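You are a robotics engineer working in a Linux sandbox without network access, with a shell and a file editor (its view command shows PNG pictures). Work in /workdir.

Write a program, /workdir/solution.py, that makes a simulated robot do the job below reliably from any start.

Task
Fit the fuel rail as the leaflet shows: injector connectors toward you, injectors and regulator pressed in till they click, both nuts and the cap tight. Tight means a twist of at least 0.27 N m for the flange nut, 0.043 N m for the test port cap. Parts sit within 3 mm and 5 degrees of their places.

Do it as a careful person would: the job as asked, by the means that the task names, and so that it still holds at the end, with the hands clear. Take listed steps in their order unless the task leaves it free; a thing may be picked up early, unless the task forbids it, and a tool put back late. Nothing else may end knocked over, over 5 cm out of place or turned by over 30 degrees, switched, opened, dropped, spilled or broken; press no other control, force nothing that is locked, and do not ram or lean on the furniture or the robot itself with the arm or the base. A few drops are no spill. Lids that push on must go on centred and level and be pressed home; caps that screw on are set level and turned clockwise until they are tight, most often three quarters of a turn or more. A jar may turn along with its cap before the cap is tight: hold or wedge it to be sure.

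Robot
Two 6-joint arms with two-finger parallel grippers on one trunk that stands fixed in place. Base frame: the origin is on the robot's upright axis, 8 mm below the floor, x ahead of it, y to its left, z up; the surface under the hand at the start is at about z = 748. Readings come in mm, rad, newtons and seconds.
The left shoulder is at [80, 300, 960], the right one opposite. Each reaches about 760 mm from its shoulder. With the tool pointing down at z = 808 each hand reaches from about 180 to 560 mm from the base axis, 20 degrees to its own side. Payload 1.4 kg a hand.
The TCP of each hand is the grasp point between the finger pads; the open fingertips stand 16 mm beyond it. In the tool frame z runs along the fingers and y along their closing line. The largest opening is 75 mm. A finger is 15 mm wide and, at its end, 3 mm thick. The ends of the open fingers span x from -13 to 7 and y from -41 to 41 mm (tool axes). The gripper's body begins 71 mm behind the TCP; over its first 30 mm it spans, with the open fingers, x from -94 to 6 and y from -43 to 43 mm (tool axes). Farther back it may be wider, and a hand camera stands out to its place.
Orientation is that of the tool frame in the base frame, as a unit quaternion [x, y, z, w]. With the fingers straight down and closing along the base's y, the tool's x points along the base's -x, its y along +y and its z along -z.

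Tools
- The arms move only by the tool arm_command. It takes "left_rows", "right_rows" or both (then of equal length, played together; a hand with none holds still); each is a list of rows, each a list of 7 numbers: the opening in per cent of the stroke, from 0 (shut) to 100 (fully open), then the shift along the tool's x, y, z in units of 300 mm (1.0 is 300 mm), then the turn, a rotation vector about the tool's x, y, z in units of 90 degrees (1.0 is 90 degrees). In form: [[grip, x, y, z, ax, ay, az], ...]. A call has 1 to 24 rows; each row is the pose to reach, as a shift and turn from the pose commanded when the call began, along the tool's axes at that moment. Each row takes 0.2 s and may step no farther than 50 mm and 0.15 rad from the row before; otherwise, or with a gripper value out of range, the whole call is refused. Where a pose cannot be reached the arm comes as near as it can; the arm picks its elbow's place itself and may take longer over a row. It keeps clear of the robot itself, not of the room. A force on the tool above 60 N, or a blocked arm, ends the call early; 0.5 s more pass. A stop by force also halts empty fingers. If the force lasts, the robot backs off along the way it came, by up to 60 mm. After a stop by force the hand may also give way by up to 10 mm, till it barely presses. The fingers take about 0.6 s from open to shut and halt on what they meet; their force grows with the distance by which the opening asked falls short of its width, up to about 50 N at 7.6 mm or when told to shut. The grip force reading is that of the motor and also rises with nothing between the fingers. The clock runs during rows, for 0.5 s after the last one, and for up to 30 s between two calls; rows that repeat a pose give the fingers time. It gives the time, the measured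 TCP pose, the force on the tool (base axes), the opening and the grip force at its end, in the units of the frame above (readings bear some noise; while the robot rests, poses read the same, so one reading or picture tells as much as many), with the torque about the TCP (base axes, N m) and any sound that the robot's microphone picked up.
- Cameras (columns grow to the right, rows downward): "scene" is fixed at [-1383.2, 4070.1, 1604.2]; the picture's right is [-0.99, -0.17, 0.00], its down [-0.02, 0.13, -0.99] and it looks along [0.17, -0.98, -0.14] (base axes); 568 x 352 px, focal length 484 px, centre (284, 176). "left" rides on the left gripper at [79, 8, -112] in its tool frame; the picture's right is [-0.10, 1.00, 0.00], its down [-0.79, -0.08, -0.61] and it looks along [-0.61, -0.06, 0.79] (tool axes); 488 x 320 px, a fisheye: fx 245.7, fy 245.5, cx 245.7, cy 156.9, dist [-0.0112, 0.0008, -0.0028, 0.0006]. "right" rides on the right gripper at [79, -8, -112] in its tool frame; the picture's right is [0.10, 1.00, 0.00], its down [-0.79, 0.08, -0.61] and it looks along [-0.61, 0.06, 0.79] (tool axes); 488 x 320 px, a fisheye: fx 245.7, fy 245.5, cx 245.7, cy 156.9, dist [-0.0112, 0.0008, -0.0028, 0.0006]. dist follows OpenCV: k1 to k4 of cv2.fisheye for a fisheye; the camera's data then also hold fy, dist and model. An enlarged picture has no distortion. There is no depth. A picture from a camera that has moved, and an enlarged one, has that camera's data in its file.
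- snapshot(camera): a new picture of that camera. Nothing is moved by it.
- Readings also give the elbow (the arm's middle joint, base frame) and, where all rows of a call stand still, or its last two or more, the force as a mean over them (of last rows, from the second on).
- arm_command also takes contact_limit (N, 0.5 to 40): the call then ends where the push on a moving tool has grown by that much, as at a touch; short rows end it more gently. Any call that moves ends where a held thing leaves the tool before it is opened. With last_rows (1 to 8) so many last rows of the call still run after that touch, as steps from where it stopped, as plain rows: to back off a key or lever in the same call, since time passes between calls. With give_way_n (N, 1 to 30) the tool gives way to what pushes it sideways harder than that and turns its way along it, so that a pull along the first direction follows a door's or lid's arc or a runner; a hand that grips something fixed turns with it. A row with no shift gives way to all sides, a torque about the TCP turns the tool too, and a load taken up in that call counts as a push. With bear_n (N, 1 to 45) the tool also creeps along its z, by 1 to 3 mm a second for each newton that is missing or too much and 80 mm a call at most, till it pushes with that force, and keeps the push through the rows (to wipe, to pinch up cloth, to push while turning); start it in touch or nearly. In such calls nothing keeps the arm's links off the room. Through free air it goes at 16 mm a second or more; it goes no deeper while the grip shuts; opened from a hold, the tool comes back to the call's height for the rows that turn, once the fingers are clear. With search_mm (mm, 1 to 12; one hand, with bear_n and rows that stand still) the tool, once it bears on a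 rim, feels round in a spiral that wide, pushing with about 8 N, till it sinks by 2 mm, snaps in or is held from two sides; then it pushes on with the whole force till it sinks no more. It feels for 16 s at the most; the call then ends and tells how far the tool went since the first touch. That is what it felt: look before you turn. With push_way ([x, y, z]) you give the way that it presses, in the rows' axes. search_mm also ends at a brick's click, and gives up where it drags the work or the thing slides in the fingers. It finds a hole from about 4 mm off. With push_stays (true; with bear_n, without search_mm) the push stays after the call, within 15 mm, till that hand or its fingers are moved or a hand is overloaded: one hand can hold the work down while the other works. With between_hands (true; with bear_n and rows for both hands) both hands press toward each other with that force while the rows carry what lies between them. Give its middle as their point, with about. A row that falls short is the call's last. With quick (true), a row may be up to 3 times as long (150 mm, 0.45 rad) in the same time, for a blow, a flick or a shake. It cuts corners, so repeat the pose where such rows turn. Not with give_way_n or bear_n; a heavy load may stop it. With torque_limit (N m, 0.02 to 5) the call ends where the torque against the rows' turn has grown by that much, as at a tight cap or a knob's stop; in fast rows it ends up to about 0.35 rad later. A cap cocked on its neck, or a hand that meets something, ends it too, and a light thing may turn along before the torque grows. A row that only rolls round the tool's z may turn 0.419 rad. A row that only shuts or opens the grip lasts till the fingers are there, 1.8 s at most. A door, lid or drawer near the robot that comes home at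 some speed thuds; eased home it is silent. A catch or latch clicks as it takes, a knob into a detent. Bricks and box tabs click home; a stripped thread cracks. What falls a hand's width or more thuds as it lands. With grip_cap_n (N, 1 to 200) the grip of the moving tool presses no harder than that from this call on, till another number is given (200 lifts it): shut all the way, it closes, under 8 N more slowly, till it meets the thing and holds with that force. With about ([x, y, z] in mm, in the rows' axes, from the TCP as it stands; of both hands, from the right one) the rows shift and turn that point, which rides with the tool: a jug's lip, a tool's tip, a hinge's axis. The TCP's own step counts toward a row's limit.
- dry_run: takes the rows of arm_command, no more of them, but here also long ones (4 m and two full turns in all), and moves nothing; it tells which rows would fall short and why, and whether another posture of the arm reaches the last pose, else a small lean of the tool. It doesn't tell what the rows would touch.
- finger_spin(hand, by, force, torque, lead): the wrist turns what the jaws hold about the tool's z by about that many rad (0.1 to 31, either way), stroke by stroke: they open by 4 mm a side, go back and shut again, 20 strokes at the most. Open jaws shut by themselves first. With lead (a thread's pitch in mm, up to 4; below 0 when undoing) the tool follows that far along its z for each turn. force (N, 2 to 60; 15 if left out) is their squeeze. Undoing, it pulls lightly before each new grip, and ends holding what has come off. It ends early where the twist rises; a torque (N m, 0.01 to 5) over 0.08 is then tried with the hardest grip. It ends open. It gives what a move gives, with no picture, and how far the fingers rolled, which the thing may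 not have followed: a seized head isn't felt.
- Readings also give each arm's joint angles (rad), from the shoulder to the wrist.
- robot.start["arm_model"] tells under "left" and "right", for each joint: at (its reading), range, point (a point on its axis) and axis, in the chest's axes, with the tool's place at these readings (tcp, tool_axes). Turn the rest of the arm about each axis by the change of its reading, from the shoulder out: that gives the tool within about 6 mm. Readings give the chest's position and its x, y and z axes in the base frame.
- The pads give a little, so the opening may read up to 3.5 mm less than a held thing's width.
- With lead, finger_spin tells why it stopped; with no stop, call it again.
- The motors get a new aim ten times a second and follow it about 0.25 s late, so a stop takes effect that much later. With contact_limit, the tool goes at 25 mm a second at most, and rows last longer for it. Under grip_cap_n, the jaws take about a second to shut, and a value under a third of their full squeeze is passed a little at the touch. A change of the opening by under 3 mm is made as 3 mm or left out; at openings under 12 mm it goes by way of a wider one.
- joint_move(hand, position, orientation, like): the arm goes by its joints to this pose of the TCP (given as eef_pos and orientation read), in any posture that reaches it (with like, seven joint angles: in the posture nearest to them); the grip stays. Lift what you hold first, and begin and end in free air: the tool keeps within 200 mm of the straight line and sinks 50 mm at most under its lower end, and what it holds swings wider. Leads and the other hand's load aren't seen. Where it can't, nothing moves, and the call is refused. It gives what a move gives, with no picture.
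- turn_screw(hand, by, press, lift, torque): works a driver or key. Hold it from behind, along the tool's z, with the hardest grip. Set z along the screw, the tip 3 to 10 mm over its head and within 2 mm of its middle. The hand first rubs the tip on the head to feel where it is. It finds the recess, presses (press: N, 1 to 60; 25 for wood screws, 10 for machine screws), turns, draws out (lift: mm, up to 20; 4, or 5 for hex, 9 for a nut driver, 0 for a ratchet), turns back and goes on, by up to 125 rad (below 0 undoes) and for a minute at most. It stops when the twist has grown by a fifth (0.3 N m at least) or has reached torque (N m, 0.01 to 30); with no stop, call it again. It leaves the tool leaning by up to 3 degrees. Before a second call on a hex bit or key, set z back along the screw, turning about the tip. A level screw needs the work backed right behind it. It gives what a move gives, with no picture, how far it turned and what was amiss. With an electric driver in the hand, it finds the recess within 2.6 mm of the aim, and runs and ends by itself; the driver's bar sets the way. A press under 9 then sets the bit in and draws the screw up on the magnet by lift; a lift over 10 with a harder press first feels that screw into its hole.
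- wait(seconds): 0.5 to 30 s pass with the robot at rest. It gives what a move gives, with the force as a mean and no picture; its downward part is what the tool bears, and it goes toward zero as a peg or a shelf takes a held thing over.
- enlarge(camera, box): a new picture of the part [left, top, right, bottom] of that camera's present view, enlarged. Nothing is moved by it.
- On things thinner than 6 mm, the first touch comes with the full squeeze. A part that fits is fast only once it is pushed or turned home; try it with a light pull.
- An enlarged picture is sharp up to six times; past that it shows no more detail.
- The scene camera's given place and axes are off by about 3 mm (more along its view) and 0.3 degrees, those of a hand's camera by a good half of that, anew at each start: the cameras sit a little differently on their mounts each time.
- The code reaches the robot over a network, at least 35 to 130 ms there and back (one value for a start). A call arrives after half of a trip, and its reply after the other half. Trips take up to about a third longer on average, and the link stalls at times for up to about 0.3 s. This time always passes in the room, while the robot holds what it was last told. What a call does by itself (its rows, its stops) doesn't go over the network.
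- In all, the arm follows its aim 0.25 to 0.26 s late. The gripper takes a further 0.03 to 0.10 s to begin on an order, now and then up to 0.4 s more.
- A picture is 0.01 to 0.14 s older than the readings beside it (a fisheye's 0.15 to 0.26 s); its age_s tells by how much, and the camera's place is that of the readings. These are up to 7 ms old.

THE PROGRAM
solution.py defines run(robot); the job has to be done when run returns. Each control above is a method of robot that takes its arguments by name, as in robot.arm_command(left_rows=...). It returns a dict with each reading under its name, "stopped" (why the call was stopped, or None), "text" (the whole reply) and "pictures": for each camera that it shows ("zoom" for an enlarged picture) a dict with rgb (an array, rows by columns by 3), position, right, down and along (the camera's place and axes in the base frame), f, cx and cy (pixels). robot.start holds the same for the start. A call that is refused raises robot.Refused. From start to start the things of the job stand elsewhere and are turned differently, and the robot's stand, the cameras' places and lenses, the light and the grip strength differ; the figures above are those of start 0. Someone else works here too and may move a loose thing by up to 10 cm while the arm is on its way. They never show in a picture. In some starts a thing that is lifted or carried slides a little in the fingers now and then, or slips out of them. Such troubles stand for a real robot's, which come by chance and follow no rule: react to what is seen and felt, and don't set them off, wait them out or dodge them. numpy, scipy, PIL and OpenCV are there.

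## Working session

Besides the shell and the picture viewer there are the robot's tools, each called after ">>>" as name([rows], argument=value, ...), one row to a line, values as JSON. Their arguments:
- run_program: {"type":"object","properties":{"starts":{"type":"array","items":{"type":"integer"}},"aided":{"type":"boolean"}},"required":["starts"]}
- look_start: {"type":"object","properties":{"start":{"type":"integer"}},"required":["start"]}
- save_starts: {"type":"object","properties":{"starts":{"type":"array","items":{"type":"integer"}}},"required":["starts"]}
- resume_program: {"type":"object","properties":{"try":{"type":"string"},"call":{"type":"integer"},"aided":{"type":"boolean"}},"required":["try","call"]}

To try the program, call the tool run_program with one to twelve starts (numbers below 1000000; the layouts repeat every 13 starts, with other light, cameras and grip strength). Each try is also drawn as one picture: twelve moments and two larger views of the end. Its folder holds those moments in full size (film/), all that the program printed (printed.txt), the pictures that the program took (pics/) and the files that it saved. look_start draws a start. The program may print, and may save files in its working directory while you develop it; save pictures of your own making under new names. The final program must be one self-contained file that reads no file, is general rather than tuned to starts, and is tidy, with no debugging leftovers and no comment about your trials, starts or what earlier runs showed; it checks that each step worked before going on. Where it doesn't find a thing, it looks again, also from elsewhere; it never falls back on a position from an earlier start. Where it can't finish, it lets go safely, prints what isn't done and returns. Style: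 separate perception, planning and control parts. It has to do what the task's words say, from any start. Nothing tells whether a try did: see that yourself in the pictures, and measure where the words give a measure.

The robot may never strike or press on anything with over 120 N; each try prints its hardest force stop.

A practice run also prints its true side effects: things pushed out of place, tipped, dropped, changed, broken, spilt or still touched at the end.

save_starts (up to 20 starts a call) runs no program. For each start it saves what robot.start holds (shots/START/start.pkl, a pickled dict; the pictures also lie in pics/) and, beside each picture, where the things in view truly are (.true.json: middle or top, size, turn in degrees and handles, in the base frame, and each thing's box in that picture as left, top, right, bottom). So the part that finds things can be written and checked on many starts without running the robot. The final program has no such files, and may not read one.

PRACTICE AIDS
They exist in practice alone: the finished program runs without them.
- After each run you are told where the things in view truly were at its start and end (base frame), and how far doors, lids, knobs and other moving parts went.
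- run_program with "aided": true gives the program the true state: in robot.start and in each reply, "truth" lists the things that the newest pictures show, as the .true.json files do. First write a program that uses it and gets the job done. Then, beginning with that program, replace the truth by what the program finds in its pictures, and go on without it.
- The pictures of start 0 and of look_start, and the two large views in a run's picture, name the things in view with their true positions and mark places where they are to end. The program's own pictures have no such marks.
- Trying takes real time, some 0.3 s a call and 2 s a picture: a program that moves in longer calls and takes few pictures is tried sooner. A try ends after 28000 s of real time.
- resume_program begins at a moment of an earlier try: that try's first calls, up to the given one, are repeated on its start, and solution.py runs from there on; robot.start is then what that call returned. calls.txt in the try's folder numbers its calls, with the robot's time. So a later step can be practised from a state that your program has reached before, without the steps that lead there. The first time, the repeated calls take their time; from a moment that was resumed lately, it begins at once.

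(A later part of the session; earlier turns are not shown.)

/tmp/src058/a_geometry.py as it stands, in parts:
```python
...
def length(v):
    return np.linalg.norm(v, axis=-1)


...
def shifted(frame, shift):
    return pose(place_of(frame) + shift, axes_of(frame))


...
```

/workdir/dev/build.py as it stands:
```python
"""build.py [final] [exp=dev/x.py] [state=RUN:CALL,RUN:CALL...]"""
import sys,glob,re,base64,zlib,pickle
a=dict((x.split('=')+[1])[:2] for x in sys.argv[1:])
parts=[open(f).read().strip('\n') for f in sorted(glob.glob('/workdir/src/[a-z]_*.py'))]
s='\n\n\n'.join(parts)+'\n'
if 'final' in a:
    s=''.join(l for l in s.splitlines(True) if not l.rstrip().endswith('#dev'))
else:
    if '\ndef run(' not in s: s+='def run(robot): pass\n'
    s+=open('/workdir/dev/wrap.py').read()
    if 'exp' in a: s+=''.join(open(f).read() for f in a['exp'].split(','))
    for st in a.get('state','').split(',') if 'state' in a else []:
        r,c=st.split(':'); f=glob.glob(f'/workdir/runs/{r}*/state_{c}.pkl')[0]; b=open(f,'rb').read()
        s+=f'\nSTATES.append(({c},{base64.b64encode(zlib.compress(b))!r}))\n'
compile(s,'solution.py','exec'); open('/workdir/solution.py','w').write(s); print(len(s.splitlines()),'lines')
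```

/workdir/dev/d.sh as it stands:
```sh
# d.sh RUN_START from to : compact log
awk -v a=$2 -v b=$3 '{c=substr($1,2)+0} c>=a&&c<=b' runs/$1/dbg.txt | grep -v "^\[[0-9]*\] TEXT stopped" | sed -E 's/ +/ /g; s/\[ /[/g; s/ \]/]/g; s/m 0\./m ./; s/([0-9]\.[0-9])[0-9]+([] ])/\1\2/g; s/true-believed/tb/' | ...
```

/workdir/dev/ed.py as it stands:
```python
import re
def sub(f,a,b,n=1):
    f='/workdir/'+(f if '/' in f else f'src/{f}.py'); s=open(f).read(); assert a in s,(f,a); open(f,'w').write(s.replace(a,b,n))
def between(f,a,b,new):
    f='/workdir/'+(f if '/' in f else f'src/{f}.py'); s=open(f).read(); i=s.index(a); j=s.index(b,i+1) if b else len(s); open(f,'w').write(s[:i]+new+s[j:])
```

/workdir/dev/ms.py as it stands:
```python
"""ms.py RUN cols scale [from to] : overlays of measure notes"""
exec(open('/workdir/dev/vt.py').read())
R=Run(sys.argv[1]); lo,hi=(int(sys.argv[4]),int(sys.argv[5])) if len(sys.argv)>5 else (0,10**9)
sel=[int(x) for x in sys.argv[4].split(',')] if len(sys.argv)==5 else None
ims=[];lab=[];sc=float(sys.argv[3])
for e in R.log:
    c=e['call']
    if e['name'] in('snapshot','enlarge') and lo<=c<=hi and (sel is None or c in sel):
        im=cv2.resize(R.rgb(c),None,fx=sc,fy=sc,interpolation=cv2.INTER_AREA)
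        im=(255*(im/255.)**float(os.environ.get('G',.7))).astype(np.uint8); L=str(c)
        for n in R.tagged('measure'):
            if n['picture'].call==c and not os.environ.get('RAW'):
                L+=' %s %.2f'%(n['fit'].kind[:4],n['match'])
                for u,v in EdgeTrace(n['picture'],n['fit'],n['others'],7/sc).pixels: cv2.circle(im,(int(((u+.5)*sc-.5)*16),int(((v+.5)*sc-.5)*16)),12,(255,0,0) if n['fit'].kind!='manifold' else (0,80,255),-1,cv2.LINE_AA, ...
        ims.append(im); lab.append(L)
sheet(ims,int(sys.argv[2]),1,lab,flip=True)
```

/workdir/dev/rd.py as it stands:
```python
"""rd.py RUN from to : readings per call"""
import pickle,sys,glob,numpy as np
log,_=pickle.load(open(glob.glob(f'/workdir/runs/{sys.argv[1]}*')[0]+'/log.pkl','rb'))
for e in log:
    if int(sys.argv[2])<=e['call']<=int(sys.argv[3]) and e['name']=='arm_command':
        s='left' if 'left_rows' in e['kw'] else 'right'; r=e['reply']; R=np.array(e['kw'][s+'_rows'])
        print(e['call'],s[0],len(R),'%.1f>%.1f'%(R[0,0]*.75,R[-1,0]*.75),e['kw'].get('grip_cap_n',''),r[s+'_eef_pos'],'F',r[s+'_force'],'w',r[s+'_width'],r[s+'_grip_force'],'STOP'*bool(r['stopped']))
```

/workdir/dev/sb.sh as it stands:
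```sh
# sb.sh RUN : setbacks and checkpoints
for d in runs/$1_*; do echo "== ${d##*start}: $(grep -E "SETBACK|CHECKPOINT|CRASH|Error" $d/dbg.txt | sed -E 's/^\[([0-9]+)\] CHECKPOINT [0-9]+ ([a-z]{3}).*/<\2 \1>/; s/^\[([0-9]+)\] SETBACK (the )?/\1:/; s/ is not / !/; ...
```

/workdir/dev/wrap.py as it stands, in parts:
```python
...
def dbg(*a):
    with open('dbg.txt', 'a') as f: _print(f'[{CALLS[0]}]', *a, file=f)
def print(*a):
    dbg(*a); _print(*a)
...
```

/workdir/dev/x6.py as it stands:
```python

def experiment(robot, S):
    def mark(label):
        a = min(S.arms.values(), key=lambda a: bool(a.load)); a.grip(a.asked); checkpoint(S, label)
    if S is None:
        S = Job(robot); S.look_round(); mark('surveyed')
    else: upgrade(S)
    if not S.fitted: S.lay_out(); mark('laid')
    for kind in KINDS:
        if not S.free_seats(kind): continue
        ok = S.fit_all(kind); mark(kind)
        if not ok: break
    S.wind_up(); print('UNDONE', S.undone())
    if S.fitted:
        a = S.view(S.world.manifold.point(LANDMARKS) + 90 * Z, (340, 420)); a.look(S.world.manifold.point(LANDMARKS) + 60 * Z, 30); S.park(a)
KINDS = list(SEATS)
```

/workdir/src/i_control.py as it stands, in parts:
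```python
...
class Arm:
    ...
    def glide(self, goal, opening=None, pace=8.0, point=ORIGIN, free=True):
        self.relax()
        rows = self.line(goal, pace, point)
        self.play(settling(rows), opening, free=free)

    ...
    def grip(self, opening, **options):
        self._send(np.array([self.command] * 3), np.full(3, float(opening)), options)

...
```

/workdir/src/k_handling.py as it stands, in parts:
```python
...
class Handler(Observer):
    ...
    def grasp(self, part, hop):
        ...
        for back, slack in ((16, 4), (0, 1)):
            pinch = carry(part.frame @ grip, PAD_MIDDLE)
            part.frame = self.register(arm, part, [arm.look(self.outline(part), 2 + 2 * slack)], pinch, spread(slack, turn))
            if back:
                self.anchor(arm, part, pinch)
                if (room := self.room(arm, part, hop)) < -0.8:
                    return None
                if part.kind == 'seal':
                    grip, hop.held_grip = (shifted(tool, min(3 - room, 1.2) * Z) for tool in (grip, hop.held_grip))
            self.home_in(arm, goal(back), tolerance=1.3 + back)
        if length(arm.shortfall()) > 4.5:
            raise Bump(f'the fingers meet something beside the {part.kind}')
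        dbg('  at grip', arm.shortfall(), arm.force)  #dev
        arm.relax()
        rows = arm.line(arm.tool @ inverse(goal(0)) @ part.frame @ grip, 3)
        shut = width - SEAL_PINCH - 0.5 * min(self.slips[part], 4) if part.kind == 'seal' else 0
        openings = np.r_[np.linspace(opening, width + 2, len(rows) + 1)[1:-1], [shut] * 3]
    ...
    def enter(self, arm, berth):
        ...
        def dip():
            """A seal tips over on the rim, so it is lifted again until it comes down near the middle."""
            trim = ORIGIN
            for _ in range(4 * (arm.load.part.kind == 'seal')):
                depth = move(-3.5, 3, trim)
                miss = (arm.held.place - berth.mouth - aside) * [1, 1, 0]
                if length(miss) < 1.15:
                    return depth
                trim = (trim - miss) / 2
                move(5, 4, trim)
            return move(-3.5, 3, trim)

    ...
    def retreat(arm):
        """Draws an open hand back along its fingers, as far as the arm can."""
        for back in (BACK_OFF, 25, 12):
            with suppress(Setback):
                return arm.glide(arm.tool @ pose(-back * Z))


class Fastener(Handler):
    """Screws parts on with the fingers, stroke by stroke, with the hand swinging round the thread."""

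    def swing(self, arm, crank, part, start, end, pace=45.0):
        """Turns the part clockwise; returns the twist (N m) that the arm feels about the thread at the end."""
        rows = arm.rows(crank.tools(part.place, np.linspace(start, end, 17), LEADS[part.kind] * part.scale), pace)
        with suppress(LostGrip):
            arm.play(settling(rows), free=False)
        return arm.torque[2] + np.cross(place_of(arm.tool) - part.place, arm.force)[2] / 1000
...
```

>>> run_program(starts=[141,135,139,138,133,110,136,140])

```text
start 141: the program ran to its end; ended at 667 s after 278 calls; force stops 0; side effects: none; picture: runs/065_start141/film.png
truly, at the start (base frame, mm): injector seal middle [364.0, 364.0, 773.0], turned -89.0 degrees; injector seal middle [422.0, 365.0, 773.0], turned -89.0 degrees; injector seal middle [480.0, 366.0, 773.0], turned -89.0 degrees; injector seal middle [539.0, 368.0, 773.0], turned -89.0 degrees; fuel rail middle [409.0, 11.0, 764.0], turned -73.0 degrees; rail spacer middle [444.0, -248.0, 774.0], turned -92.0 degrees; rail spacer middle [502.0, -251.0, 774.0], turned -92.0 degrees; green injector middle [475.0, 252.0, 752.0], turned 59.0 degrees; green injector middle [638.0, 370.0, 752.0], turned -138.0 degrees; green injector middle [683.0, 223.0, 752.0], turned -148.0 degrees; flange nut middle [441.0, -310.0, 765.0], turned -92.0 degrees; flange nut middle [499.0, -313.0, 765.0], turned -92.0 degrees; pressure regulator middle [596.0, -147.0, 768.0], turned 142.0 degrees; test port cap middle [562.0, -315.0, 769.0], turned -92.0 degrees; injector block middle [452.0, 332.0, 755.0], turned -89.0 degrees; nut driver middle [622.0, -448.0, 813.0], turned -58.0 degrees
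truly, at the end (base frame, mm): injector seal middle [522.0, 137.0, 811.0], turned -2.0 degrees; injector seal middle [539.0, -110.0, 811.0], turned -117.0 degrees; injector seal middle [527.0, 55.0, 811.0], turned -147.0 degrees; injector seal middle [533.0, -28.0, 811.0], turned -117.0 degrees; fuel rail middle [409.0, 11.0, 764.0], turned -73.0 degrees; rail spacer middle [444.0, -248.0, 774.0], turned -92.0 degrees; rail spacer middle [502.0, -251.0, 774.0], turned -92.0 degrees; green injector middle [475.0, 252.0, 752.0], turned 59.0 degrees; green injector middle [638.0, 370.0, 752.0], turned -138.0 degrees; green injector middle [579.0, 185.0, 760.0], turned -85.0 degrees; green injector middle [683.0, 223.0, 752.0], turned -148.0 degrees; flange nut middle [441.0, -310.0, 765.0], turned -92.0 degrees; flange nut middle [499.0, -313.0, 765.0], turned -92.0 degrees; pressure regulator middle [596.0, -147.0, 768.0], turned 142.0 degrees; test port cap middle [562.0, -315.0, 769.0], turned -92.0 degrees; injector block middle [452.0, 332.0, 755.0], turned -89.0 degrees
UNDONE ['4 injector', '2 spacer', '1 rail', '2 nut', '1 cap', '1 regulator']

start 135: the program ran to its end; ended at 677 s after 284 calls; force stops 0; side effects: none; picture: runs/065_start135/film.png
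truly, at the start (base frame, mm): injector seal middle [417.0, 251.0, 761.0], turned -79.0 degrees; injector seal middle [472.0, 262.0, 761.0], turned -79.0 degrees; injector seal middle [527.0, 272.0, 761.0], turned -79.0 degrees; injector seal middle [582.0, 283.0, 761.0], turned -79.0 degrees; fuel rail middle [459.0, -45.0, 753.0], turned 91.0 degrees; rail spacer middle [502.0, -302.0, 762.0], turned -92.0 degrees; rail spacer middle [558.0, -304.0, 762.0], turned -92.0 degrees; green injector middle [376.0, -58.0, 741.0], turned -60.0 degrees; green injector middle [701.0, 284.0, 741.0], turned 0.0 degrees; green injector middle [446.0, 343.0, 741.0], turned -46.0 degrees; flange nut middle [499.0, -361.0, 754.0], turned -92.0 degrees; flange nut middle [555.0, -364.0, 754.0], turned -92.0 degrees; pressure regulator middle [617.0, -254.0, 748.0], turned -93.0 degrees; test port cap middle [616.0, -366.0, 758.0], turned -92.0 degrees; nut driver middle [513.0, -484.0, 800.0], turned -79.0 degrees; nut driver stand middle [513.0, -484.0, 747.0], turned -79.0 degrees
truly, at the end (base frame, mm): injector seal middle [569.0, -155.0, 798.0], turned -121.0 degrees; injector seal middle [560.0, 83.0, 798.0], turned -28.0 degrees; injector seal middle [566.0, -75.0, 798.0], turned -42.0 degrees; injector seal middle [563.0, 3.0, 798.0], turned -25.0 degrees; fuel rail middle [459.0, -45.0, 753.0], turned 91.0 degrees; rail spacer middle [502.0, -302.0, 762.0], turned -92.0 degrees; rail spacer middle [558.0, -304.0, 762.0], turned -92.0 degrees; green injector middle [376.0, -58.0, 741.0], turned -60.0 degrees; green injector middle [701.0, 284.0, 741.0], turned 0.0 degrees; green injector middle [446.0, 343.0, 741.0], turned -46.0 degrees; green injector middle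 [694.0, 26.0, 741.0], turned 157.0 degrees; flange nut middle [499.0, -361.0, 754.0], turned -92.0 degrees; flange nut middle [555.0, -364.0, 754.0], turned -92.0 degrees; pressure regulator middle [617.0, -254.0, 748.0], turned -93.0 degrees; nut driver middle [513.0, -484.0, 800.0], turned -79.0 degrees; nut driver stand middle [513.0, -484.0, 747.0], turned -79.0 degrees
UNDONE ['4 injector', '2 spacer', '1 rail', '2 nut', '1 cap', '1 regulator']

start 139: the program ran to its end; ended at 731 s after 290 calls; force stops 0; side effects: none; picture: runs/065_start139/film.png
truly, at the start (base frame, mm): injector seal middle [334.0, 389.0, 765.0], turned -104.0 degrees; injector seal middle [389.0, 375.0, 765.0], turned -104.0 degrees; injector seal middle [444.0, 361.0, 765.0], turned -104.0 degrees; injector seal middle [499.0, 348.0, 765.0], turned -104.0 degrees; fuel rail middle [358.0, 47.0, 757.0], turned -83.0 degrees; rail spacer middle [445.0, -245.0, 766.0], turned -84.0 degrees; rail spacer middle [501.0, -240.0, 766.0], turned -84.0 degrees; green injector middle [295.0, 457.0, 744.0], turned -170.0 degrees; green injector middle [611.0, 209.0, 744.0], turned -33.0 degrees; green injector middle [482.0, 238.0, 745.0], turned 85.0 degrees; green injector middle [354.0, 498.0, 744.0], turned 123.0 degrees; flange nut middle [451.0, -305.0, 758.0], turned -84.0 degrees; flange nut middle [507.0, -300.0, 758.0], turned -84.0 degrees; pressure regulator middle [558.0, -164.0, 751.0], turned -58.0 degrees; test port cap middle [568.0, -294.0, 761.0], turned -84.0 degrees; nut driver middle [463.0, -421.0, 804.0], turned -109.0 degrees
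truly, at the end (base frame, mm): injector seal middle [462.0, 152.0, 802.0], turned -25.0 degrees; injector seal middle [471.0, 73.0, 802.0], turned -10.0 degrees; injector seal middle [486.0, -87.0, 802.0], turned -117.0 degrees; injector seal middle [478.0, -7.0, 802.0], turned -100.0 degrees; fuel rail middle [358.0, 47.0, 757.0], turned -83.0 degrees; rail spacer middle [445.0, -245.0, 766.0], turned -84.0 degrees; rail spacer middle [501.0, -240.0, 766.0], turned -84.0 degrees; green injector middle [295.0, 457.0, 744.0], turned -170.0 degrees; green injector middle [611.0, 209.0, 744.0], turned -33.0 degrees; green injector middle [482.0, 238.0, 745.0], turned 85.0 degrees; green injector middle [354.0, 498.0, 744.0], turned 123.0 degrees; flange nut middle [451.0, -305.0, 758.0], turned -84.0 degrees; flange nut middle [507.0, -300.0, 758.0], turned -84.0 degrees; pressure regulator middle [558.0, -164.0, 751.0], turned -58.0 degrees; test port cap middle [568.0, -294.0, 761.0], turned -84.0 degrees; nut driver middle [463.0, -421.0, 804.0], turned -109.0 degrees
UNDONE ['4 injector', '2 spacer', '1 rail', '2 nut', '1 cap', '1 regulator']

start 138: the program ran to its end; ended at 621 s after 271 calls; force stops 0; side effects: none; picture: runs/065_start138/film.png
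truly, at the start (base frame, mm): injector seal middle [392.0, 172.0, 771.0], turned -92.0 degrees; injector seal middle [449.0, 171.0, 771.0], turned -92.0 degrees; injector seal middle [506.0, 169.0, 771.0], turned -92.0 degrees; injector seal middle [563.0, 168.0, 771.0], turned -92.0 degrees; fuel rail middle [374.0, -123.0, 762.0], turned -100.0 degrees; rail spacer middle [349.0, -365.0, 771.0], turned -93.0 degrees; rail spacer middle [406.0, -368.0, 771.0], turned -93.0 degrees; green injector middle [607.0, 50.0, 750.0], turned 98.0 degrees; green injector middle [431.0, 257.0, 750.0], turned 165.0 degrees; green injector middle [638.0, -160.0, 752.0], turned -14.0 degrees; green injector middle [637.0, 230.0, 750.0], turned 112.0 degrees; flange nut middle [346.0, -426.0, 763.0], turned -93.0 degrees; flange nut middle [403.0, -428.0, 763.0], turned -93.0 degrees; pressure regulator middle [467.0, -374.0, 774.0], turned -93.0 degrees; test port cap middle [465.0, -431.0, 767.0], turned -93.0 degrees; rail parts block middle [433.0, -399.0, 754.0], turned -93.0 degrees
truly, at the end (base frame, mm): injector seal middle [502.0, -275.0, 808.0], turned -105.0 degrees; injector seal middle [505.0, -194.0, 808.0], turned 163.0 degrees; injector seal middle [506.0, -114.0, 808.0], turned -120.0 degrees; injector seal middle [509.0, -33.0, 808.0], turned -151.0 degrees; fuel rail middle [374.0, -123.0, 762.0], turned -100.0 degrees; rail spacer middle [349.0, -365.0, 771.0], turned -93.0 degrees; rail spacer middle [406.0, -368.0, 771.0], turned -93.0 degrees; green injector middle [607.0, 50.0, 750.0], turned 98.0 degrees; green injector middle [431.0, 257.0, 750.0], turned 165.0 degrees; green injector middle [638.0, -160.0, 752.0], turned -14.0 degrees; green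 injector middle [637.0, 230.0, 750.0], turned 112.0 degrees; flange nut middle [346.0, -426.0, 763.0], turned -93.0 degrees; flange nut middle [403.0, -428.0, 763.0], turned -93.0 degrees; pressure regulator middle [467.0, -374.0, 774.0], turned -93.0 degrees; test port cap middle [465.0, -431.0, 767.0], turned -93.0 degrees; rail parts block middle [433.0, -399.0, 754.0], turned -93.0 degrees
UNDONE ['4 injector', '2 spacer', '1 rail', '2 nut', '1 cap', '1 regulator']

start 133: the program ran to its end; ended at 788 s after 334 calls; force stops 0; side effects: none; picture: runs/065_start133/film.png
truly, at the start (base frame, mm): injector seal middle [431.0, 234.0, 763.0], turned -67.0 degrees; injector seal middle [486.0, 257.0, 763.0], turned -67.0 degrees; injector seal middle [541.0, 281.0, 763.0], turned -67.0 degrees; injector seal middle [596.0, 304.0, 763.0], turned -67.0 degrees; fuel rail middle [395.0, -80.0, 754.0], turned -95.0 degrees; rail spacer middle [345.0, -320.0, 764.0], turned -91.0 degrees; rail spacer middle [404.0, -322.0, 764.0], turned -91.0 degrees; green injector middle [570.0, 87.0, 750.0], turned -110.0 degrees; green injector middle [666.0, 280.0, 741.0], turned -153.0 degrees; green injector middle [283.0, 256.0, 741.0], turned 179.0 degrees; green injector middle [513.0, 333.0, 741.0], turned -10.0 degrees; flange nut middle [343.0, -384.0, 755.0], turned -91.0 degrees; flange nut middle [403.0, -385.0, 755.0], turned -91.0 degrees; pressure regulator middle [469.0, -327.0, 767.0], turned -91.0 degrees; test port cap middle [468.0, -387.0, 759.0], turned -91.0 degrees; rail parts block middle [433.0, -354.0, 745.0], turned -91.0 degrees
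truly, at the end (base frame, mm): injector seal middle [492.0, -210.0, 802.0], turned -43.0 degrees; injector seal middle [491.0, -125.0, 802.0], turned -164.0 degrees; injector seal middle [488.0, 43.0, 802.0], turned 121.0 degrees; injector seal middle [490.0, -41.0, 802.0], turned -117.0 degrees; fuel rail middle [395.0, -80.0, 754.0], turned -95.0 degrees; rail spacer middle [345.0, -320.0, 764.0], turned -91.0 degrees; rail spacer middle [404.0, -322.0, 764.0], turned -91.0 degrees; green injector middle [570.0, 87.0, 750.0], turned -110.0 degrees; green injector middle [666.0, 280.0, 741.0], turned -153.0 degrees; green injector middle [283.0, 256.0, 741.0], turned 179.0 degrees; green injector middle [513.0, 333.0, 741.0], turned -10.0 degrees; flange nut middle [343.0, -384.0, 755.0], turned -91.0 degrees; flange nut middle [403.0, -385.0, 755.0], turned -91.0 degrees; pressure regulator middle [469.0, -327.0, 767.0], turned -91.0 degrees; test port cap middle [468.0, -387.0, 759.0], turned -91.0 degrees; nut driver middle [465.0, -521.0, 804.0], turned -88.0 degrees
UNDONE ['4 injector', '2 spacer', '1 rail', '2 nut', '1 cap', '1 regulator']

start 110: the program ran to its end; ended at 731 s after 300 calls; force stops 2, the hardest at 60 N; side effects: none; picture: runs/065_start110/film.png
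truly, at the start (base frame, mm): injector seal middle [431.0, 266.0, 778.0], turned -93.0 degrees; injector seal middle [488.0, 263.0, 778.0], turned -93.0 degrees; injector seal middle [545.0, 259.0, 778.0], turned -93.0 degrees; fuel rail middle [352.0, -77.0, 769.0], turned -94.0 degrees; rail spacer middle [445.0, -305.0, 778.0], turned -100.0 degrees; rail spacer middle [502.0, -315.0, 778.0], turned -100.0 degrees; green injector middle [455.0, 39.0, 758.0], turned -151.0 degrees; green injector middle [507.0, 123.0, 764.0], turned 84.0 degrees; green injector middle [523.0, 340.0, 757.0], turned 73.0 degrees; flange nut middle [435.0, -365.0, 770.0], turned -100.0 degrees; flange nut middle [491.0, -375.0, 770.0], turned -100.0 degrees; pressure regulator middle [658.0, -184.0, 766.0], turned -15.0 degrees; test port cap middle [552.0, -385.0, 774.0], turned -100.0 degrees; injector block middle [514.0, 228.0, 760.0], turned -93.0 degrees; rail parts block middle [524.0, -350.0, 761.0], turned -100.0 degrees
truly, at the end (base frame, mm): injector seal middle [514.0, -186.0, 815.0], turned -168.0 degrees; injector seal middle [519.0, -105.0, 815.0], turned -169.0 degrees; injector seal middle [532.0, 56.0, 815.0], turned -171.0 degrees; injector seal middle [526.0, -25.0, 815.0], turned 177.0 degrees; fuel rail middle [352.0, -77.0, 769.0], turned -94.0 degrees; rail spacer middle [445.0, -305.0, 778.0], turned -100.0 degrees; rail spacer middle [502.0, -315.0, 778.0], turned -100.0 degrees; green injector middle [669.0, 183.0, 757.0], turned 88.0 degrees; green injector middle [455.0, 39.0, 758.0], turned -151.0 degrees; green injector middle [507.0, 123.0, 764.0], turned 84.0 degrees; green injector middle [523.0, 340.0, 757.0], turned 73.0 degrees; flange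 nut middle [435.0, -365.0, 770.0], turned -100.0 degrees; flange nut middle [491.0, -375.0, 770.0], turned -100.0 degrees; pressure regulator middle [658.0, -184.0, 766.0], turned -15.0 degrees; test port cap middle [552.0, -385.0, 774.0], turned -100.0 degrees; nut driver middle [466.0, -515.0, 817.0], turned -130.0 degrees
UNDONE ['4 injector', '2 spacer', '1 rail', '2 nut', '1 cap', '1 regulator']

start 136: the program ran to its end; ended at 702 s after 297 calls; force stops 0; side effects: none; picture: runs/065_start136/film.png
truly, at the start (base frame, mm): injector seal middle [431.0, 266.0, 778.0], turned -93.0 degrees; injector seal middle [488.0, 263.0, 778.0], turned -93.0 degrees; injector seal middle [545.0, 259.0, 778.0], turned -93.0 degrees; fuel rail middle [352.0, -77.0, 769.0], turned -94.0 degrees; rail spacer middle [446.0, -305.0, 778.0], turned -100.0 degrees; rail spacer middle [502.0, -315.0, 778.0], turned -100.0 degrees; green injector middle [452.0, 43.0, 758.0], turned -149.0 degrees; green injector middle [509.0, 132.0, 757.0], turned -123.0 degrees; green injector middle [522.0, 346.0, 757.0], turned 72.0 degrees; flange nut middle [435.0, -365.0, 770.0], turned -100.0 degrees; flange nut middle [491.0, -375.0, 770.0], turned -100.0 degrees; pressure regulator middle [658.0, -184.0, 766.0], turned -15.0 degrees; test port cap middle [552.0, -385.0, 774.0], turned -100.0 degrees; injector block middle [514.0, 228.0, 760.0], turned -93.0 degrees; rail parts block middle [524.0, -350.0, 761.0], turned -100.0 degrees
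truly, at the end (base frame, mm): injector seal middle [514.0, -185.0, 815.0], turned -126.0 degrees; injector seal middle [520.0, -105.0, 815.0], turned -93.0 degrees; injector seal middle [531.0, 56.0, 815.0], turned -124.0 degrees; injector seal middle [526.0, -25.0, 815.0], turned -76.0 degrees; fuel rail middle [352.0, -77.0, 769.0], turned -94.0 degrees; rail spacer middle [446.0, -305.0, 778.0], turned -100.0 degrees; rail spacer middle [502.0, -315.0, 778.0], turned -100.0 degrees; green injector middle [669.0, 186.0, 757.0], turned 90.0 degrees; green injector middle [452.0, 43.0, 758.0], turned -149.0 degrees; green injector middle [509.0, 132.0, 757.0], turned -123.0 degrees; green injector middle [522.0, 346.0, 757.0], turned 72.0 degrees; flange nut middle [435.0, -365.0, 770.0], turned -100.0 degrees; flange nut middle [491.0, -375.0, 770.0], turned -100.0 degrees; pressure regulator middle [658.0, -184.0, 766.0], turned -15.0 degrees; test port cap middle [552.0, -385.0, 774.0], turned -100.0 degrees; nut driver middle [466.0, -514.0, 817.0], turned -130.0 degrees
UNDONE ['4 injector', '2 spacer', '1 rail', '2 nut', '1 cap', '1 regulator']

start 140: the program ran to its end; ended at 676 s after 273 calls; force stops 0; side effects: none; picture: runs/065_start140/film.png
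truly, at the start (base frame, mm): injector seal middle [372.0, 353.0, 765.0], turned -92.0 degrees; injector seal middle [436.0, 351.0, 765.0], turned -92.0 degrees; injector seal middle [500.0, 350.0, 765.0], turned -92.0 degrees; injector seal middle [564.0, 348.0, 765.0], turned -92.0 degrees; fuel rail middle [378.0, -20.0, 756.0], turned -88.0 degrees; rail spacer middle [372.0, -288.0, 766.0], turned -85.0 degrees; rail spacer middle [436.0, -282.0, 766.0], turned -85.0 degrees; green injector middle [429.0, 66.0, 748.0], turned -171.0 degrees; green injector middle [661.0, 148.0, 742.0], turned -12.0 degrees; green injector middle [287.0, 253.0, 742.0], turned 155.0 degrees; green injector middle [452.0, 200.0, 743.0], turned -30.0 degrees; flange nut middle [379.0, -356.0, 757.0], turned -85.0 degrees; flange nut middle [442.0, -350.0, 757.0], turned -85.0 degrees; pressure regulator middle [444.0, -74.0, 759.0], turned 90.0 degrees; test port cap middle [512.0, -344.0, 761.0], turned -85.0 degrees; injector block middle [467.0, 313.0, 745.0], turned -92.0 degrees
truly, at the end (base frame, mm): injector seal middle [506.0, -164.0, 807.0], turned -119.0 degrees; injector seal middle [499.0, 108.0, 807.0], turned 166.0 degrees; injector seal middle [504.0, -74.0, 807.0], turned -118.0 degrees; injector seal middle [501.0, 17.0, 807.0], turned -103.0 degrees; fuel rail middle [378.0, -20.0, 756.0], turned -88.0 degrees; rail spacer middle [372.0, -288.0, 766.0], turned -85.0 degrees; rail spacer middle [436.0, -282.0, 766.0], turned -85.0 degrees; green injector middle [429.0, 66.0, 748.0], turned -171.0 degrees; green injector middle [661.0, 148.0, 742.0], turned -12.0 degrees; green injector middle [287.0, 253.0, 742.0], turned 155.0 degrees; green injector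 middle [452.0, 200.0, 743.0], turned -30.0 degrees; flange nut middle [379.0, -356.0, 757.0], turned -85.0 degrees; flange nut middle [442.0, -350.0, 757.0], turned -85.0 degrees; pressure regulator middle [444.0, -74.0, 759.0], turned 90.0 degrees; test port cap middle [512.0, -344.0, 761.0], turned -85.0 degrees; nut driver middle [526.0, -487.0, 809.0], turned -92.0 degrees
UNDONE ['4 injector', '2 spacer', '1 rail', '2 nut', '1 cap', '1 regulator']
```

```bash
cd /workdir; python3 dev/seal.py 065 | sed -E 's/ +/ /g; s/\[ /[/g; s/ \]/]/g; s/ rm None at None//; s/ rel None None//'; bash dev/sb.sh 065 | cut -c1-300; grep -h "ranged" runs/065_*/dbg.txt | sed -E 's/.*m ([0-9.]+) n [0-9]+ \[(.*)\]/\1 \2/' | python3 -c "
import sys,numpy as np
a=np.loadtxt(sys.stdin); g=a[a[:,0]>.55]; r=np.sign(g[:,3])*np.linalg.norm(g[:,1:],axis=1); print(len(a),len(g),r.mean(),r.std())"; grep -h "pinch off" runs/065_*/dbg.txt | awk '{printf "%s%s ",$1,$4}'
```

```text
33
(array([21, 5, 2, 2, 0, 0, 0]), array([0, 2, 5, 8, 12, 16, 25, 90]))
110 165 1.60 L(19/0>19/0) p1.2 rm 0.86 at [1.2 -0.8 -1.] S:seal_is_not_where_it_was T R1.0/0
133 136 1.58 L(24/0>25/0) p0.0 S:seal_is_not_where_it_was
136 137 1.67 L(29/0>29/0) p1.8 rm 0.74 at [-0.5 1.4 -1.7] S:left_arm_was_stopped:_st T R0.9/0
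136 209 1.73 L(39/0>40/0) p1.5 rm 0.82 at [0.3 0.1 -1.4] rel [0.9 -2.7 2.6] [-3.9 11.] T R0.6/1
136 251 1.82 L(49/0>50/0) p1.7 rm 0.77 at [0. -0.4 -0.7] rel [2. 0.1 2.] [-8.4 1.1] T R0.7/1
138 161 1.72 L(39/0>40/0) p2.2 rm 0.74 at [-0.9 -0.1 -1.5] rel [-1. -0.5 2.] [5.6 -0.2] T R0.5/0
139 178 1.68 L(29/0>29/0) p1.8 rm 0.74 at [-0.4 0.2 -1.9] rel [1.7 -1. 1.9] [-5.3 6.] T R0.5/0
== 110: <sur 128>;<lai 129>;196:seal !where it was put ;<sea 295>;
== 133: <sur 135>;<lai 136>;140:seal !where it was ;<sea 329>;
== 135: <sur 134>;<lai 135>;<sea 280>;
== 136: <sur 136>;<lai 137>;157:left stop stopped in row 4 (left hand);<sea 292>;
== 138: <sur 126>;<lai 127>;<sea 267>;
== 139: <sur 141>;<lai 142>;<sea 286>;
== 140: <sur 130>;<lai 131>;<sea 268>;
== 141: <sur 129>;<lai 130>;<sea 274>;
33 30 0.43400674155594915 0.9780771007188821
[137]-1.2 [247]-1.9 [181]-1.0 [217]-0.8 [185]-1.2 [256]-1.2 [137]-1.4 
```

```bash
cd /workdir && grep -n "TEXT" runs/065_start110/dbg.txt | cut -c1-330; bash dev/d.sh 065_start110 174 204 | grep -v "wider" | cut -c1-150; python3 dev/rd.py 065_start110 174 200
```

```text
107:[194] TEXT stopped in row 8 (left hand): the force on the tool passed its limit at 60 N (the readings are from after the stop); the commanded pose is now the measured one ['stopped in row 8 (left hand): the force on the tool passed its limit at 60 N (the readings are from after the stop); the commanded pose is now the measur
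113:[198] TEXT stopped in row 5 (left hand): the force on the tool passed its limit at 60 N (the readings are from after the stop); the commanded pose is now the measured one ['stopped in row 5 (left hand): the force on the tool passed its limit at 60 N (the readings are from after the stop); the commanded pose is now the measur
[174] see held seal m .66 n 320 [0.2 0.5 0.6] [0.0 -0.0 -0.]
[176] see manifold m .81 n 258 [0.7 -0.8 -0.7] [-0.0 0.0 -0.0]
[178] see manifold m .81 n 401 [1.5 0.5 -0.5] [0.1 0.0 0.0]
[179] at 6 [-0.2 -0.1 5.9] [-0.1 0.0 -0.0] [-0.8 0. 0.8]
[180] see manifold m .81 n 316 [-0.3 -0.0 -0.6] [-0.3 0.0 -0.1]
[181] see manifold m .78 n 624 [0.1 0.0 -0.1] [0.2 -0.0 0.0]
[181] see held seal m .64 n 318 [-0.0 -0.0 -0.0] [0.1 0.0 -0.]
[181] ranged m .86 n 51 [-0.5 0.4 0.2]
[181] sight [-0.4 0.3 6.8] None
[182] at -3.5 [1.1 -0.5 -4.0] [-0.1 -0.2 0.0] [5.4 -3.4 5.1]
[183] at 5 [1.8 -0.5 -0.9] [-0.0 -0.1 0.0] [-7.3 3.6 -15.7]
[184] at -3.5 [1.5 -0.9 -2.1] [-0.3 -0.4 -0.0] [0.9 1.1 -2.8]
[185] at 5 [1.7 -0.7 -0.2] [-0.2 -0.5 0.0] [1.5 -1.4 -16.5]
[186] at -3.5 [1.2 -0.8 -2.0] [-0.3 -0.4 -0.0] [9.5 -4.6 -0.7]
[187] at 5 [1.5 -0.4 0.0] [-0.0 -0.2 0.0] [-8.3 4.1 -22.]
[188] at -3.5 [1.2 -0.8 -1.2] [-0.3 -0.4 -0.0] [6.9 -3.9 -6.9]
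[189] at 5 [1.4 -0.4 0.4] [-0.0 -0.3 -0.1] [-1.2 -0.3 -22.3]
[190] at -3.5 [1.2 -0.7 -1.0] [-0.3 -0.6 -0.0] [12.2 -6. -6.7]
[196] see manifold m .70 n 459 [0.4 1.3 8.2] [-0.5 -0.4 -0.2]
[196] see seal m .45 n 256 [-0.5 0.5 -1.4] [0.4 0.0 0.]
[196] SETBACK the seal is not where it was put 
[201] see seal m .69 n 393 [0.3 -0.2 -1.7] [-2.4 -0.5 -0.0]
[202] see manifold m .78 n 1223 [0.5 0.2 3.4] [-0.0 0.0 0.0]
[202] tamp left 0.8 [6. 0. 16.] 1.1311613733013621
[204] see manifold m .85 n 478 [0.8 0.5 -1.] [0.1 0.0 -0.0]
175 l 23 19.1>19.1  [529.2, 54.7, 851.0] F [-7.8, 4.3, 0.6] w 19.8 1.7 
177 r 19 75.0>75.0  [485.5, -74.1, 938.6] F [-3.4, -1.1, 1.0] w 74.9 0.0 
179 l 6 19.1>19.1  [531.0, 55.9, 841.8] F [-0.8, 0.0, 0.8] w 19.8 1.4 
182 l 8 19.1>19.1  [532.1, 54.0, 831.0] F [5.4, -3.4, 5.1] w 16.3 0.1 
183 l 7 19.1>19.1  [532.7, 53.6, 834.0] F [-7.3, 3.6, -15.7] w 16.0 0.0 
184 l 6 19.1>19.1  [531.9, 52.8, 832.8] F [0.9, 1.1, -2.8] w 16.3 0.0 
185 l 6 19.1>19.1  [533.0, 54.4, 834.7] F [1.5, -1.4, -16.5] w 16.3 0.0 
186 l 6 19.1>19.1  [532.8, 54.4, 832.9] F [9.5, -4.6, -0.7] w 16.3 0.0 
187 l 6 19.1>19.1  [532.6, 54.2, 835.0] F [-8.3, 4.1, -22.0] w 16.0 0.0 
188 l 6 19.1>19.1  [532.2, 53.6, 833.6] F [6.9, -3.9, -6.9] w 16.3 0.1 
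189 l 6 19.1>19.1  [532.5, 54.0, 835.4] F [-1.2, -0.3, -22.3] w 16.0 0.1 
190 l 6 19.1>19.1  [532.4, 54.5, 833.9] F [12.2, -6.0, -6.7] w 16.0 0.0 
191 r 19 75.0>75.0  [306.4, -420.0, 1040.2] F [3.2, -1.0, 1.4] w 74.9 0.1 
192 l 21 19.1>19.1  [532.4, 54.5, 833.8] F [3.5, -2.1, -9.7] w 16.3 0.1 
193 l 3 20.3>39.0  [532.2, 53.6, 833.8] F [7.3, -3.0, -9.4] w 16.3 0.0 
194 l 10 39.0>39.0  [533.4, 55.9, 835.0] F [5.0, -3.2, -10.0] w 16.3 0.2 STOP
195 l 8 39.0>39.0  [533.1, 57.2, 839.6] F [33.2, -19.7, -24.8] w 16.3 0.2 
197 l 3 28.3>28.3  [533.1, 56.8, 839.1] F [19.3, -12.4, -26.2] w 16.3 0.0 
198 l 10 28.3>28.3  [533.4, 56.3, 835.2] F [6.0, -4.8, -9.9] w 16.3 0.0 STOP
199 l 8 28.3>28.3  [532.9, 57.8, 839.6] F [33.4, -20.1, -26.2] w 16.3 0.1 
200 l 8 28.3>75.0  [511.3, 80.4, 956.3] F [0.9, -0.4, -2.3] w 74.9 0.0 
```

```bash
cd /workdir && RAW=1 python3 dev/ms.py 065_start110 4 0.7 180,181,196,201; python3 dev/rd.py 065_start110 169 173;  bash dev/d.sh 065_start110 165 173 | cut -c1-120; cat > /tmp/w1.py <<'E'
import pickle,sys,glob,numpy as np,re
for d in sorted(sum((glob.glob(f'/workdir/runs/{r}_*') for r in sys.argv[1:]),[])):
    log,_=pickle.load(open(d+'/log.pkl','rb'))
    for e in log:
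        if e['name']=='arm_command':
            s='left' if 'left_rows' in e['kw'] else 'right'; R=np.array(e['kw'][s+'_rows']); w=e['reply'][s+'_width']
            if R[-3:,0].min()*.75-w>2.6: print(d[-12:],e['call'],'%.1f'%(R[-1,0]*.75),w,end=' | ')
E
python3 /tmp/w1.py 060 061 062 064 065 | cut -c1-1500
```

```text
169 l 8 39.0>39.0  [538.0, 255.9, 809.9] F [-4.7, 1.1, 1.8] w 39.1 0.1 
171 l 7 39.0>39.0  [541.8, 258.4, 792.5] F [-6.5, 0.3, 0.4] w 39.1 0.0 
172 l 3 19.1>19.1 200 [542.2, 256.6, 793.1] F [0.4, -0.2, 0.1] w 19.8 1.3 
173 l 9 19.1>19.1  [541.0, 256.2, 816.6] F [0.2, 0.8, -2.8] w 19.8 1.5 
[165] see manifold m .66 n 579 [-0.0 -0.2 1.1] [-0.1 -0.1 -0.1]
[165] see seal m .76 n 342 [0.4 -0.5 0.6] [-0.0 0.4 0.]
[165] RESULT 0.9 mm .4 deg None
[165] plan seal 1.6 L(19/0>19/0)
[168] see seal m .84 n 416 [0.3 1.9 -0.7] [0.0 -0.0 -0.0]
[168] room 3.7 0.7 [-0.3 -1.9 0.7]
[170] see seal m .84 n 400 [-0.6 -0.1 -1.4] [0.0 0.0 -0.0]
[171] at grip [0.1 0.1 -0.0] [-6.5 0.3 0.4]
[172] gripped 19.8 21.0 [-0.4 0.2 -0.6] [-1.2 0.2 0.3]
065_start110 182 19.1 16.3 | 065_start110 183 19.1 16.0 | 065_start110 184 19.1 16.3 | 065_start110 185 19.1 16.3 | 065_start110 186 19.1 16.3 | 065_start110 187 19.1 16.0 | 065_start110 188 19.1 16.3 | 065_start110 189 19.1 16.0 | 065_start110 190 19.1 16.0 | 065_start110 192 19.1 16.3 | 065_start110 193 39.0 16.3 | 065_start110 194 39.0 16.3 | 065_start110 195 39.0 16.3 | 065_start110 197 28.3 16.3 | 065_start110 198 28.3 16.3 | 065_start110 199 28.3 16.3 | 
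```

View /workdir/pics/a.png

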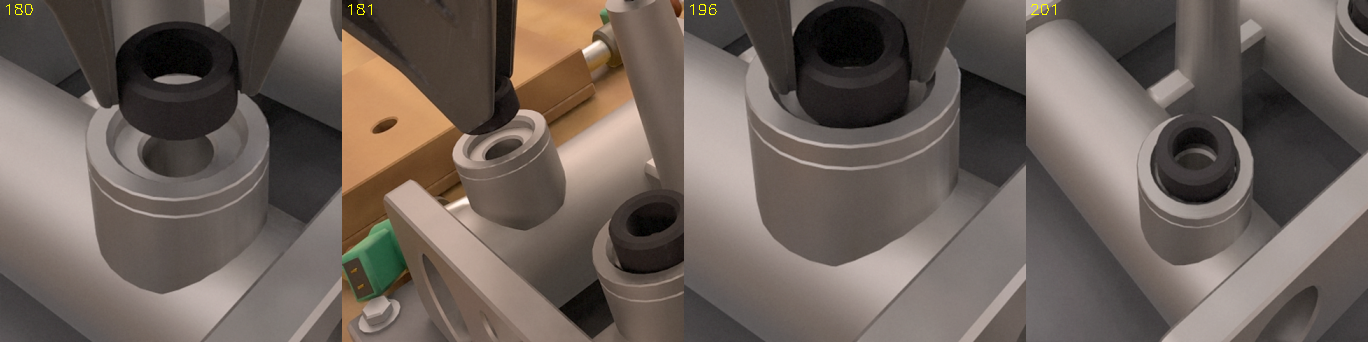

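```bash
cd /workdir && python3 - <<'E'
exec(open('/workdir/dev/ed.py').read())
sub('k_handling',"min(3 - room, 1.2)","min(3.8 - room, 1.2)")
sub('k_handling','''        """Draws an open hand back along its fingers, as far as the arm can."""
''','''        """Draws an open hand back along its fingers, as far as the arm can.

        Fingertips that don't open are wedged in a hole, and come out only once they are shut a little.
        """
        opening = arm.asked
        if arm.width < opening - 8:
            arm.grip(opening)
        if arm.width < opening - 8:
            dbg('  WEDGED')  #dev
            with suppress(Setback):
                arm.grip(max(arm.width - 3, 0))
                arm.glide(shifted(arm.tool, 5 * Z), pace=3, free=False)
            arm.grip(opening)
''')
sub('k_handling',"""                if length(miss) < 1.15:
""","""                if length(miss) < 1.15 or arm.width < arm.asked - 2:
""")
E
python3 dev/build.py exp=dev/x6.py; cat > /tmp/s8.py <<'E'
import re,glob,numpy as np
def vec(s): return np.array([float(x) for x in re.findall(r'-?\d+\.?\d*(?:e-?\d+)?',s)])
for d in sorted(glob.glob('/workdir/runs/065_*')):
    o=''
    for l in open(d+'/dbg.txt'):
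        t=l.split('] ',1)[-1].strip()
        if t.startswith('plan'): o+=' |'
        if t.startswith('at -3.5'): v=vec(t); o+=' %.1f(%.1f)'%(np.hypot(*v[1:3]),v[3])
        if t.startswith('released'): v=vec(t); o+=' >%.0f'%np.hypot(*v[3:5])
    print(d[-3:],o)
E
python3 /tmp/s8.py; bash dev/d.sh 064_start135 1022 1062 | grep -v "wider\|see mani" | cut -c1-140;  bash dev/d.sh 064_start135 688 698 | cut -c1-120
```

```text
3822 lines
110  | 0.2(-2.1) >0 | 1.3(-4.0) 1.8(-2.2) 1.5(-2.1) 1.5(-1.3) 1.5(-1.0) | 0.9(-1.6) >2 | 0.4(-1.9) >3
133  | | 0.7(-2.5) >1 | 1.3(-3.1) 1.9(0.4) 0.5(-0.1) 0.5(-3.4) >4 | 0.8(-1.5) >1 | 2.3(-1.7) 0.5(-1.8) >1
135  | 2.0(-2.0) 0.3(-2.4) >0 | 0.8(-0.9) >4 | 0.4(-3.1) >1 | 1.6(-3.7) 1.0(-4.3) >0
136  | 1.5(-1.7) | 0.8(-1.9) >1 | 1.2(-1.5) 0.3(-1.4) >12 | 2.0(-0.8) 0.4(-0.7) >8
138  | 0.5(-0.7) >0 | 1.3(-1.6) 0.9(-1.5) >6 | 0.1(-3.1) >1 | 0.8(-2.3) >0
139  | 1.2(-2.3) 0.9(-2.1) >0 | 0.4(-1.9) >8 | 0.5(-2.2) >1 | 0.8(-1.6) >1
140  | 0.5(-2.0) >0 | 0.4(-2.0) >1 | 2.0(-2.9) 0.5(-1.3) >1 | 0.4(-2.3) >0
141  | 1.7(-1.3) 1.5(-1.8) 0.7(-1.8) >5 | 0.7(-2.3) >1 | 0.7(-1.1) >2 | 0.4(-2.5) >0
[1023] see injector m .78 n 451 [0.2 -0.8 -0.3] [0.1 -0.4 -0.4]
[1024] room 6.3 0.3 [-0.5 0.2 0.4]
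[1026] see injector m .78 n 463 [-0.4 0.0 -1.4] [0.0 0.2 -0.4]
[1027] at grip [-0.2 -0.6 0.0] [-5.5 3.8 0.8]
[1028] gripped 34.1 34.5 [-0.6 0.4 -0.8] [3.7 -3.2 3.1]
[1034] see held injector m .74 n 536 [0.8 0.5 1.5] [0.1 -0.4 -1.]
[1034] sight [0.7 -0.0 -15.9] None
[1037] TEXT None ['heard: snap']
[1037] SETBACK something holds the left hand back 
[1038] TEXT None ['heard: pop']
[1038] plan injector 1.4 Lw40@-8,44(40/0>39/0)
[1043] at 6 [-0.4 0.0 5.7] [0.0 -0.0 -0.2] [-6. 0.8 -0.1]
[1045] see held injector m .80 n 544 [0.8 -2.1 0.0] [-2.7 -1.9 13.6]
[1045] sight [2.1 -2.8 7.3] None
[1045] SETBACK the injector has turned in the fingers 
[1046] plan injector 2.7 Lw40@-9,44(37/1>37/1)boss Lw40@-8,44(40/0>40/0)
[1052] at 6 [-0.4 -1.1 6.2] [-0.0 0.1 -0.2] [-0.6 -0.3 2.4]
[1054] see held injector m .78 n 476 [-0.4 0.1 0.0] [-0.7 -0.5 -0.6]
[1054] sight [0.0 -1.2 6.9] None
[1055] at -3.5 [1.4 -0.5 -3.0] [0.0 -0.0 -0.0] [-5. 3.2 0.3]
[1056] at -7.0 [-0.5 -0.8 -8.1] [-0.1 -0.0 -0.2] [0.3 -0.3 1.7]
[1058] lowered [-0.0 -0.6 0.6] [-5.6 2.8 5.2]
[1061] see injector m .78 n 386 [-0.0 0. 2.4] [0.3 0.1 -11.0]
[1061] plan injector 1.9 Lw40@-8,44(39/0>40/0)
[688] wider 0.5 0.56
[688] see manifold m .57 n 644 [0.2 -2.1 0.1] [-0.0 -0.1 -0.0]
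[689] see manifold m .75 n 685 [-0.1 0.1 -0.4] [-0.0 0.1 -0.2]
[689] see held seal m .69 n 247 [0.2 -0.6 -0.0] [-0.1 0.0 0.]
[689] ranged m .75 n 44 [-2.1 -0.7 0.5]
[689] sight [-2.4 1.7 5.9] None
[690] at 4 [0.8 -0.7 4.9] [-0.0 -0.0 -0.1] [-5.3 -0.5 2.]
[691] at -3.5 [0.5 -0.7 -2.6] [0.0 -0.3 -0.2] [-2.5 -0.1 4.7]
[696] wider 0.4 0.53
[696] see manifold m .49 n 717 [-0.4 1.0 0.8] [-0. 0. 0.0]
[696] SETBACK the manifold is not where it was 
[698] see seal m .86 n 238 [1.7 1.0 -2.5] [-6.7 0.8 -0.0]
```

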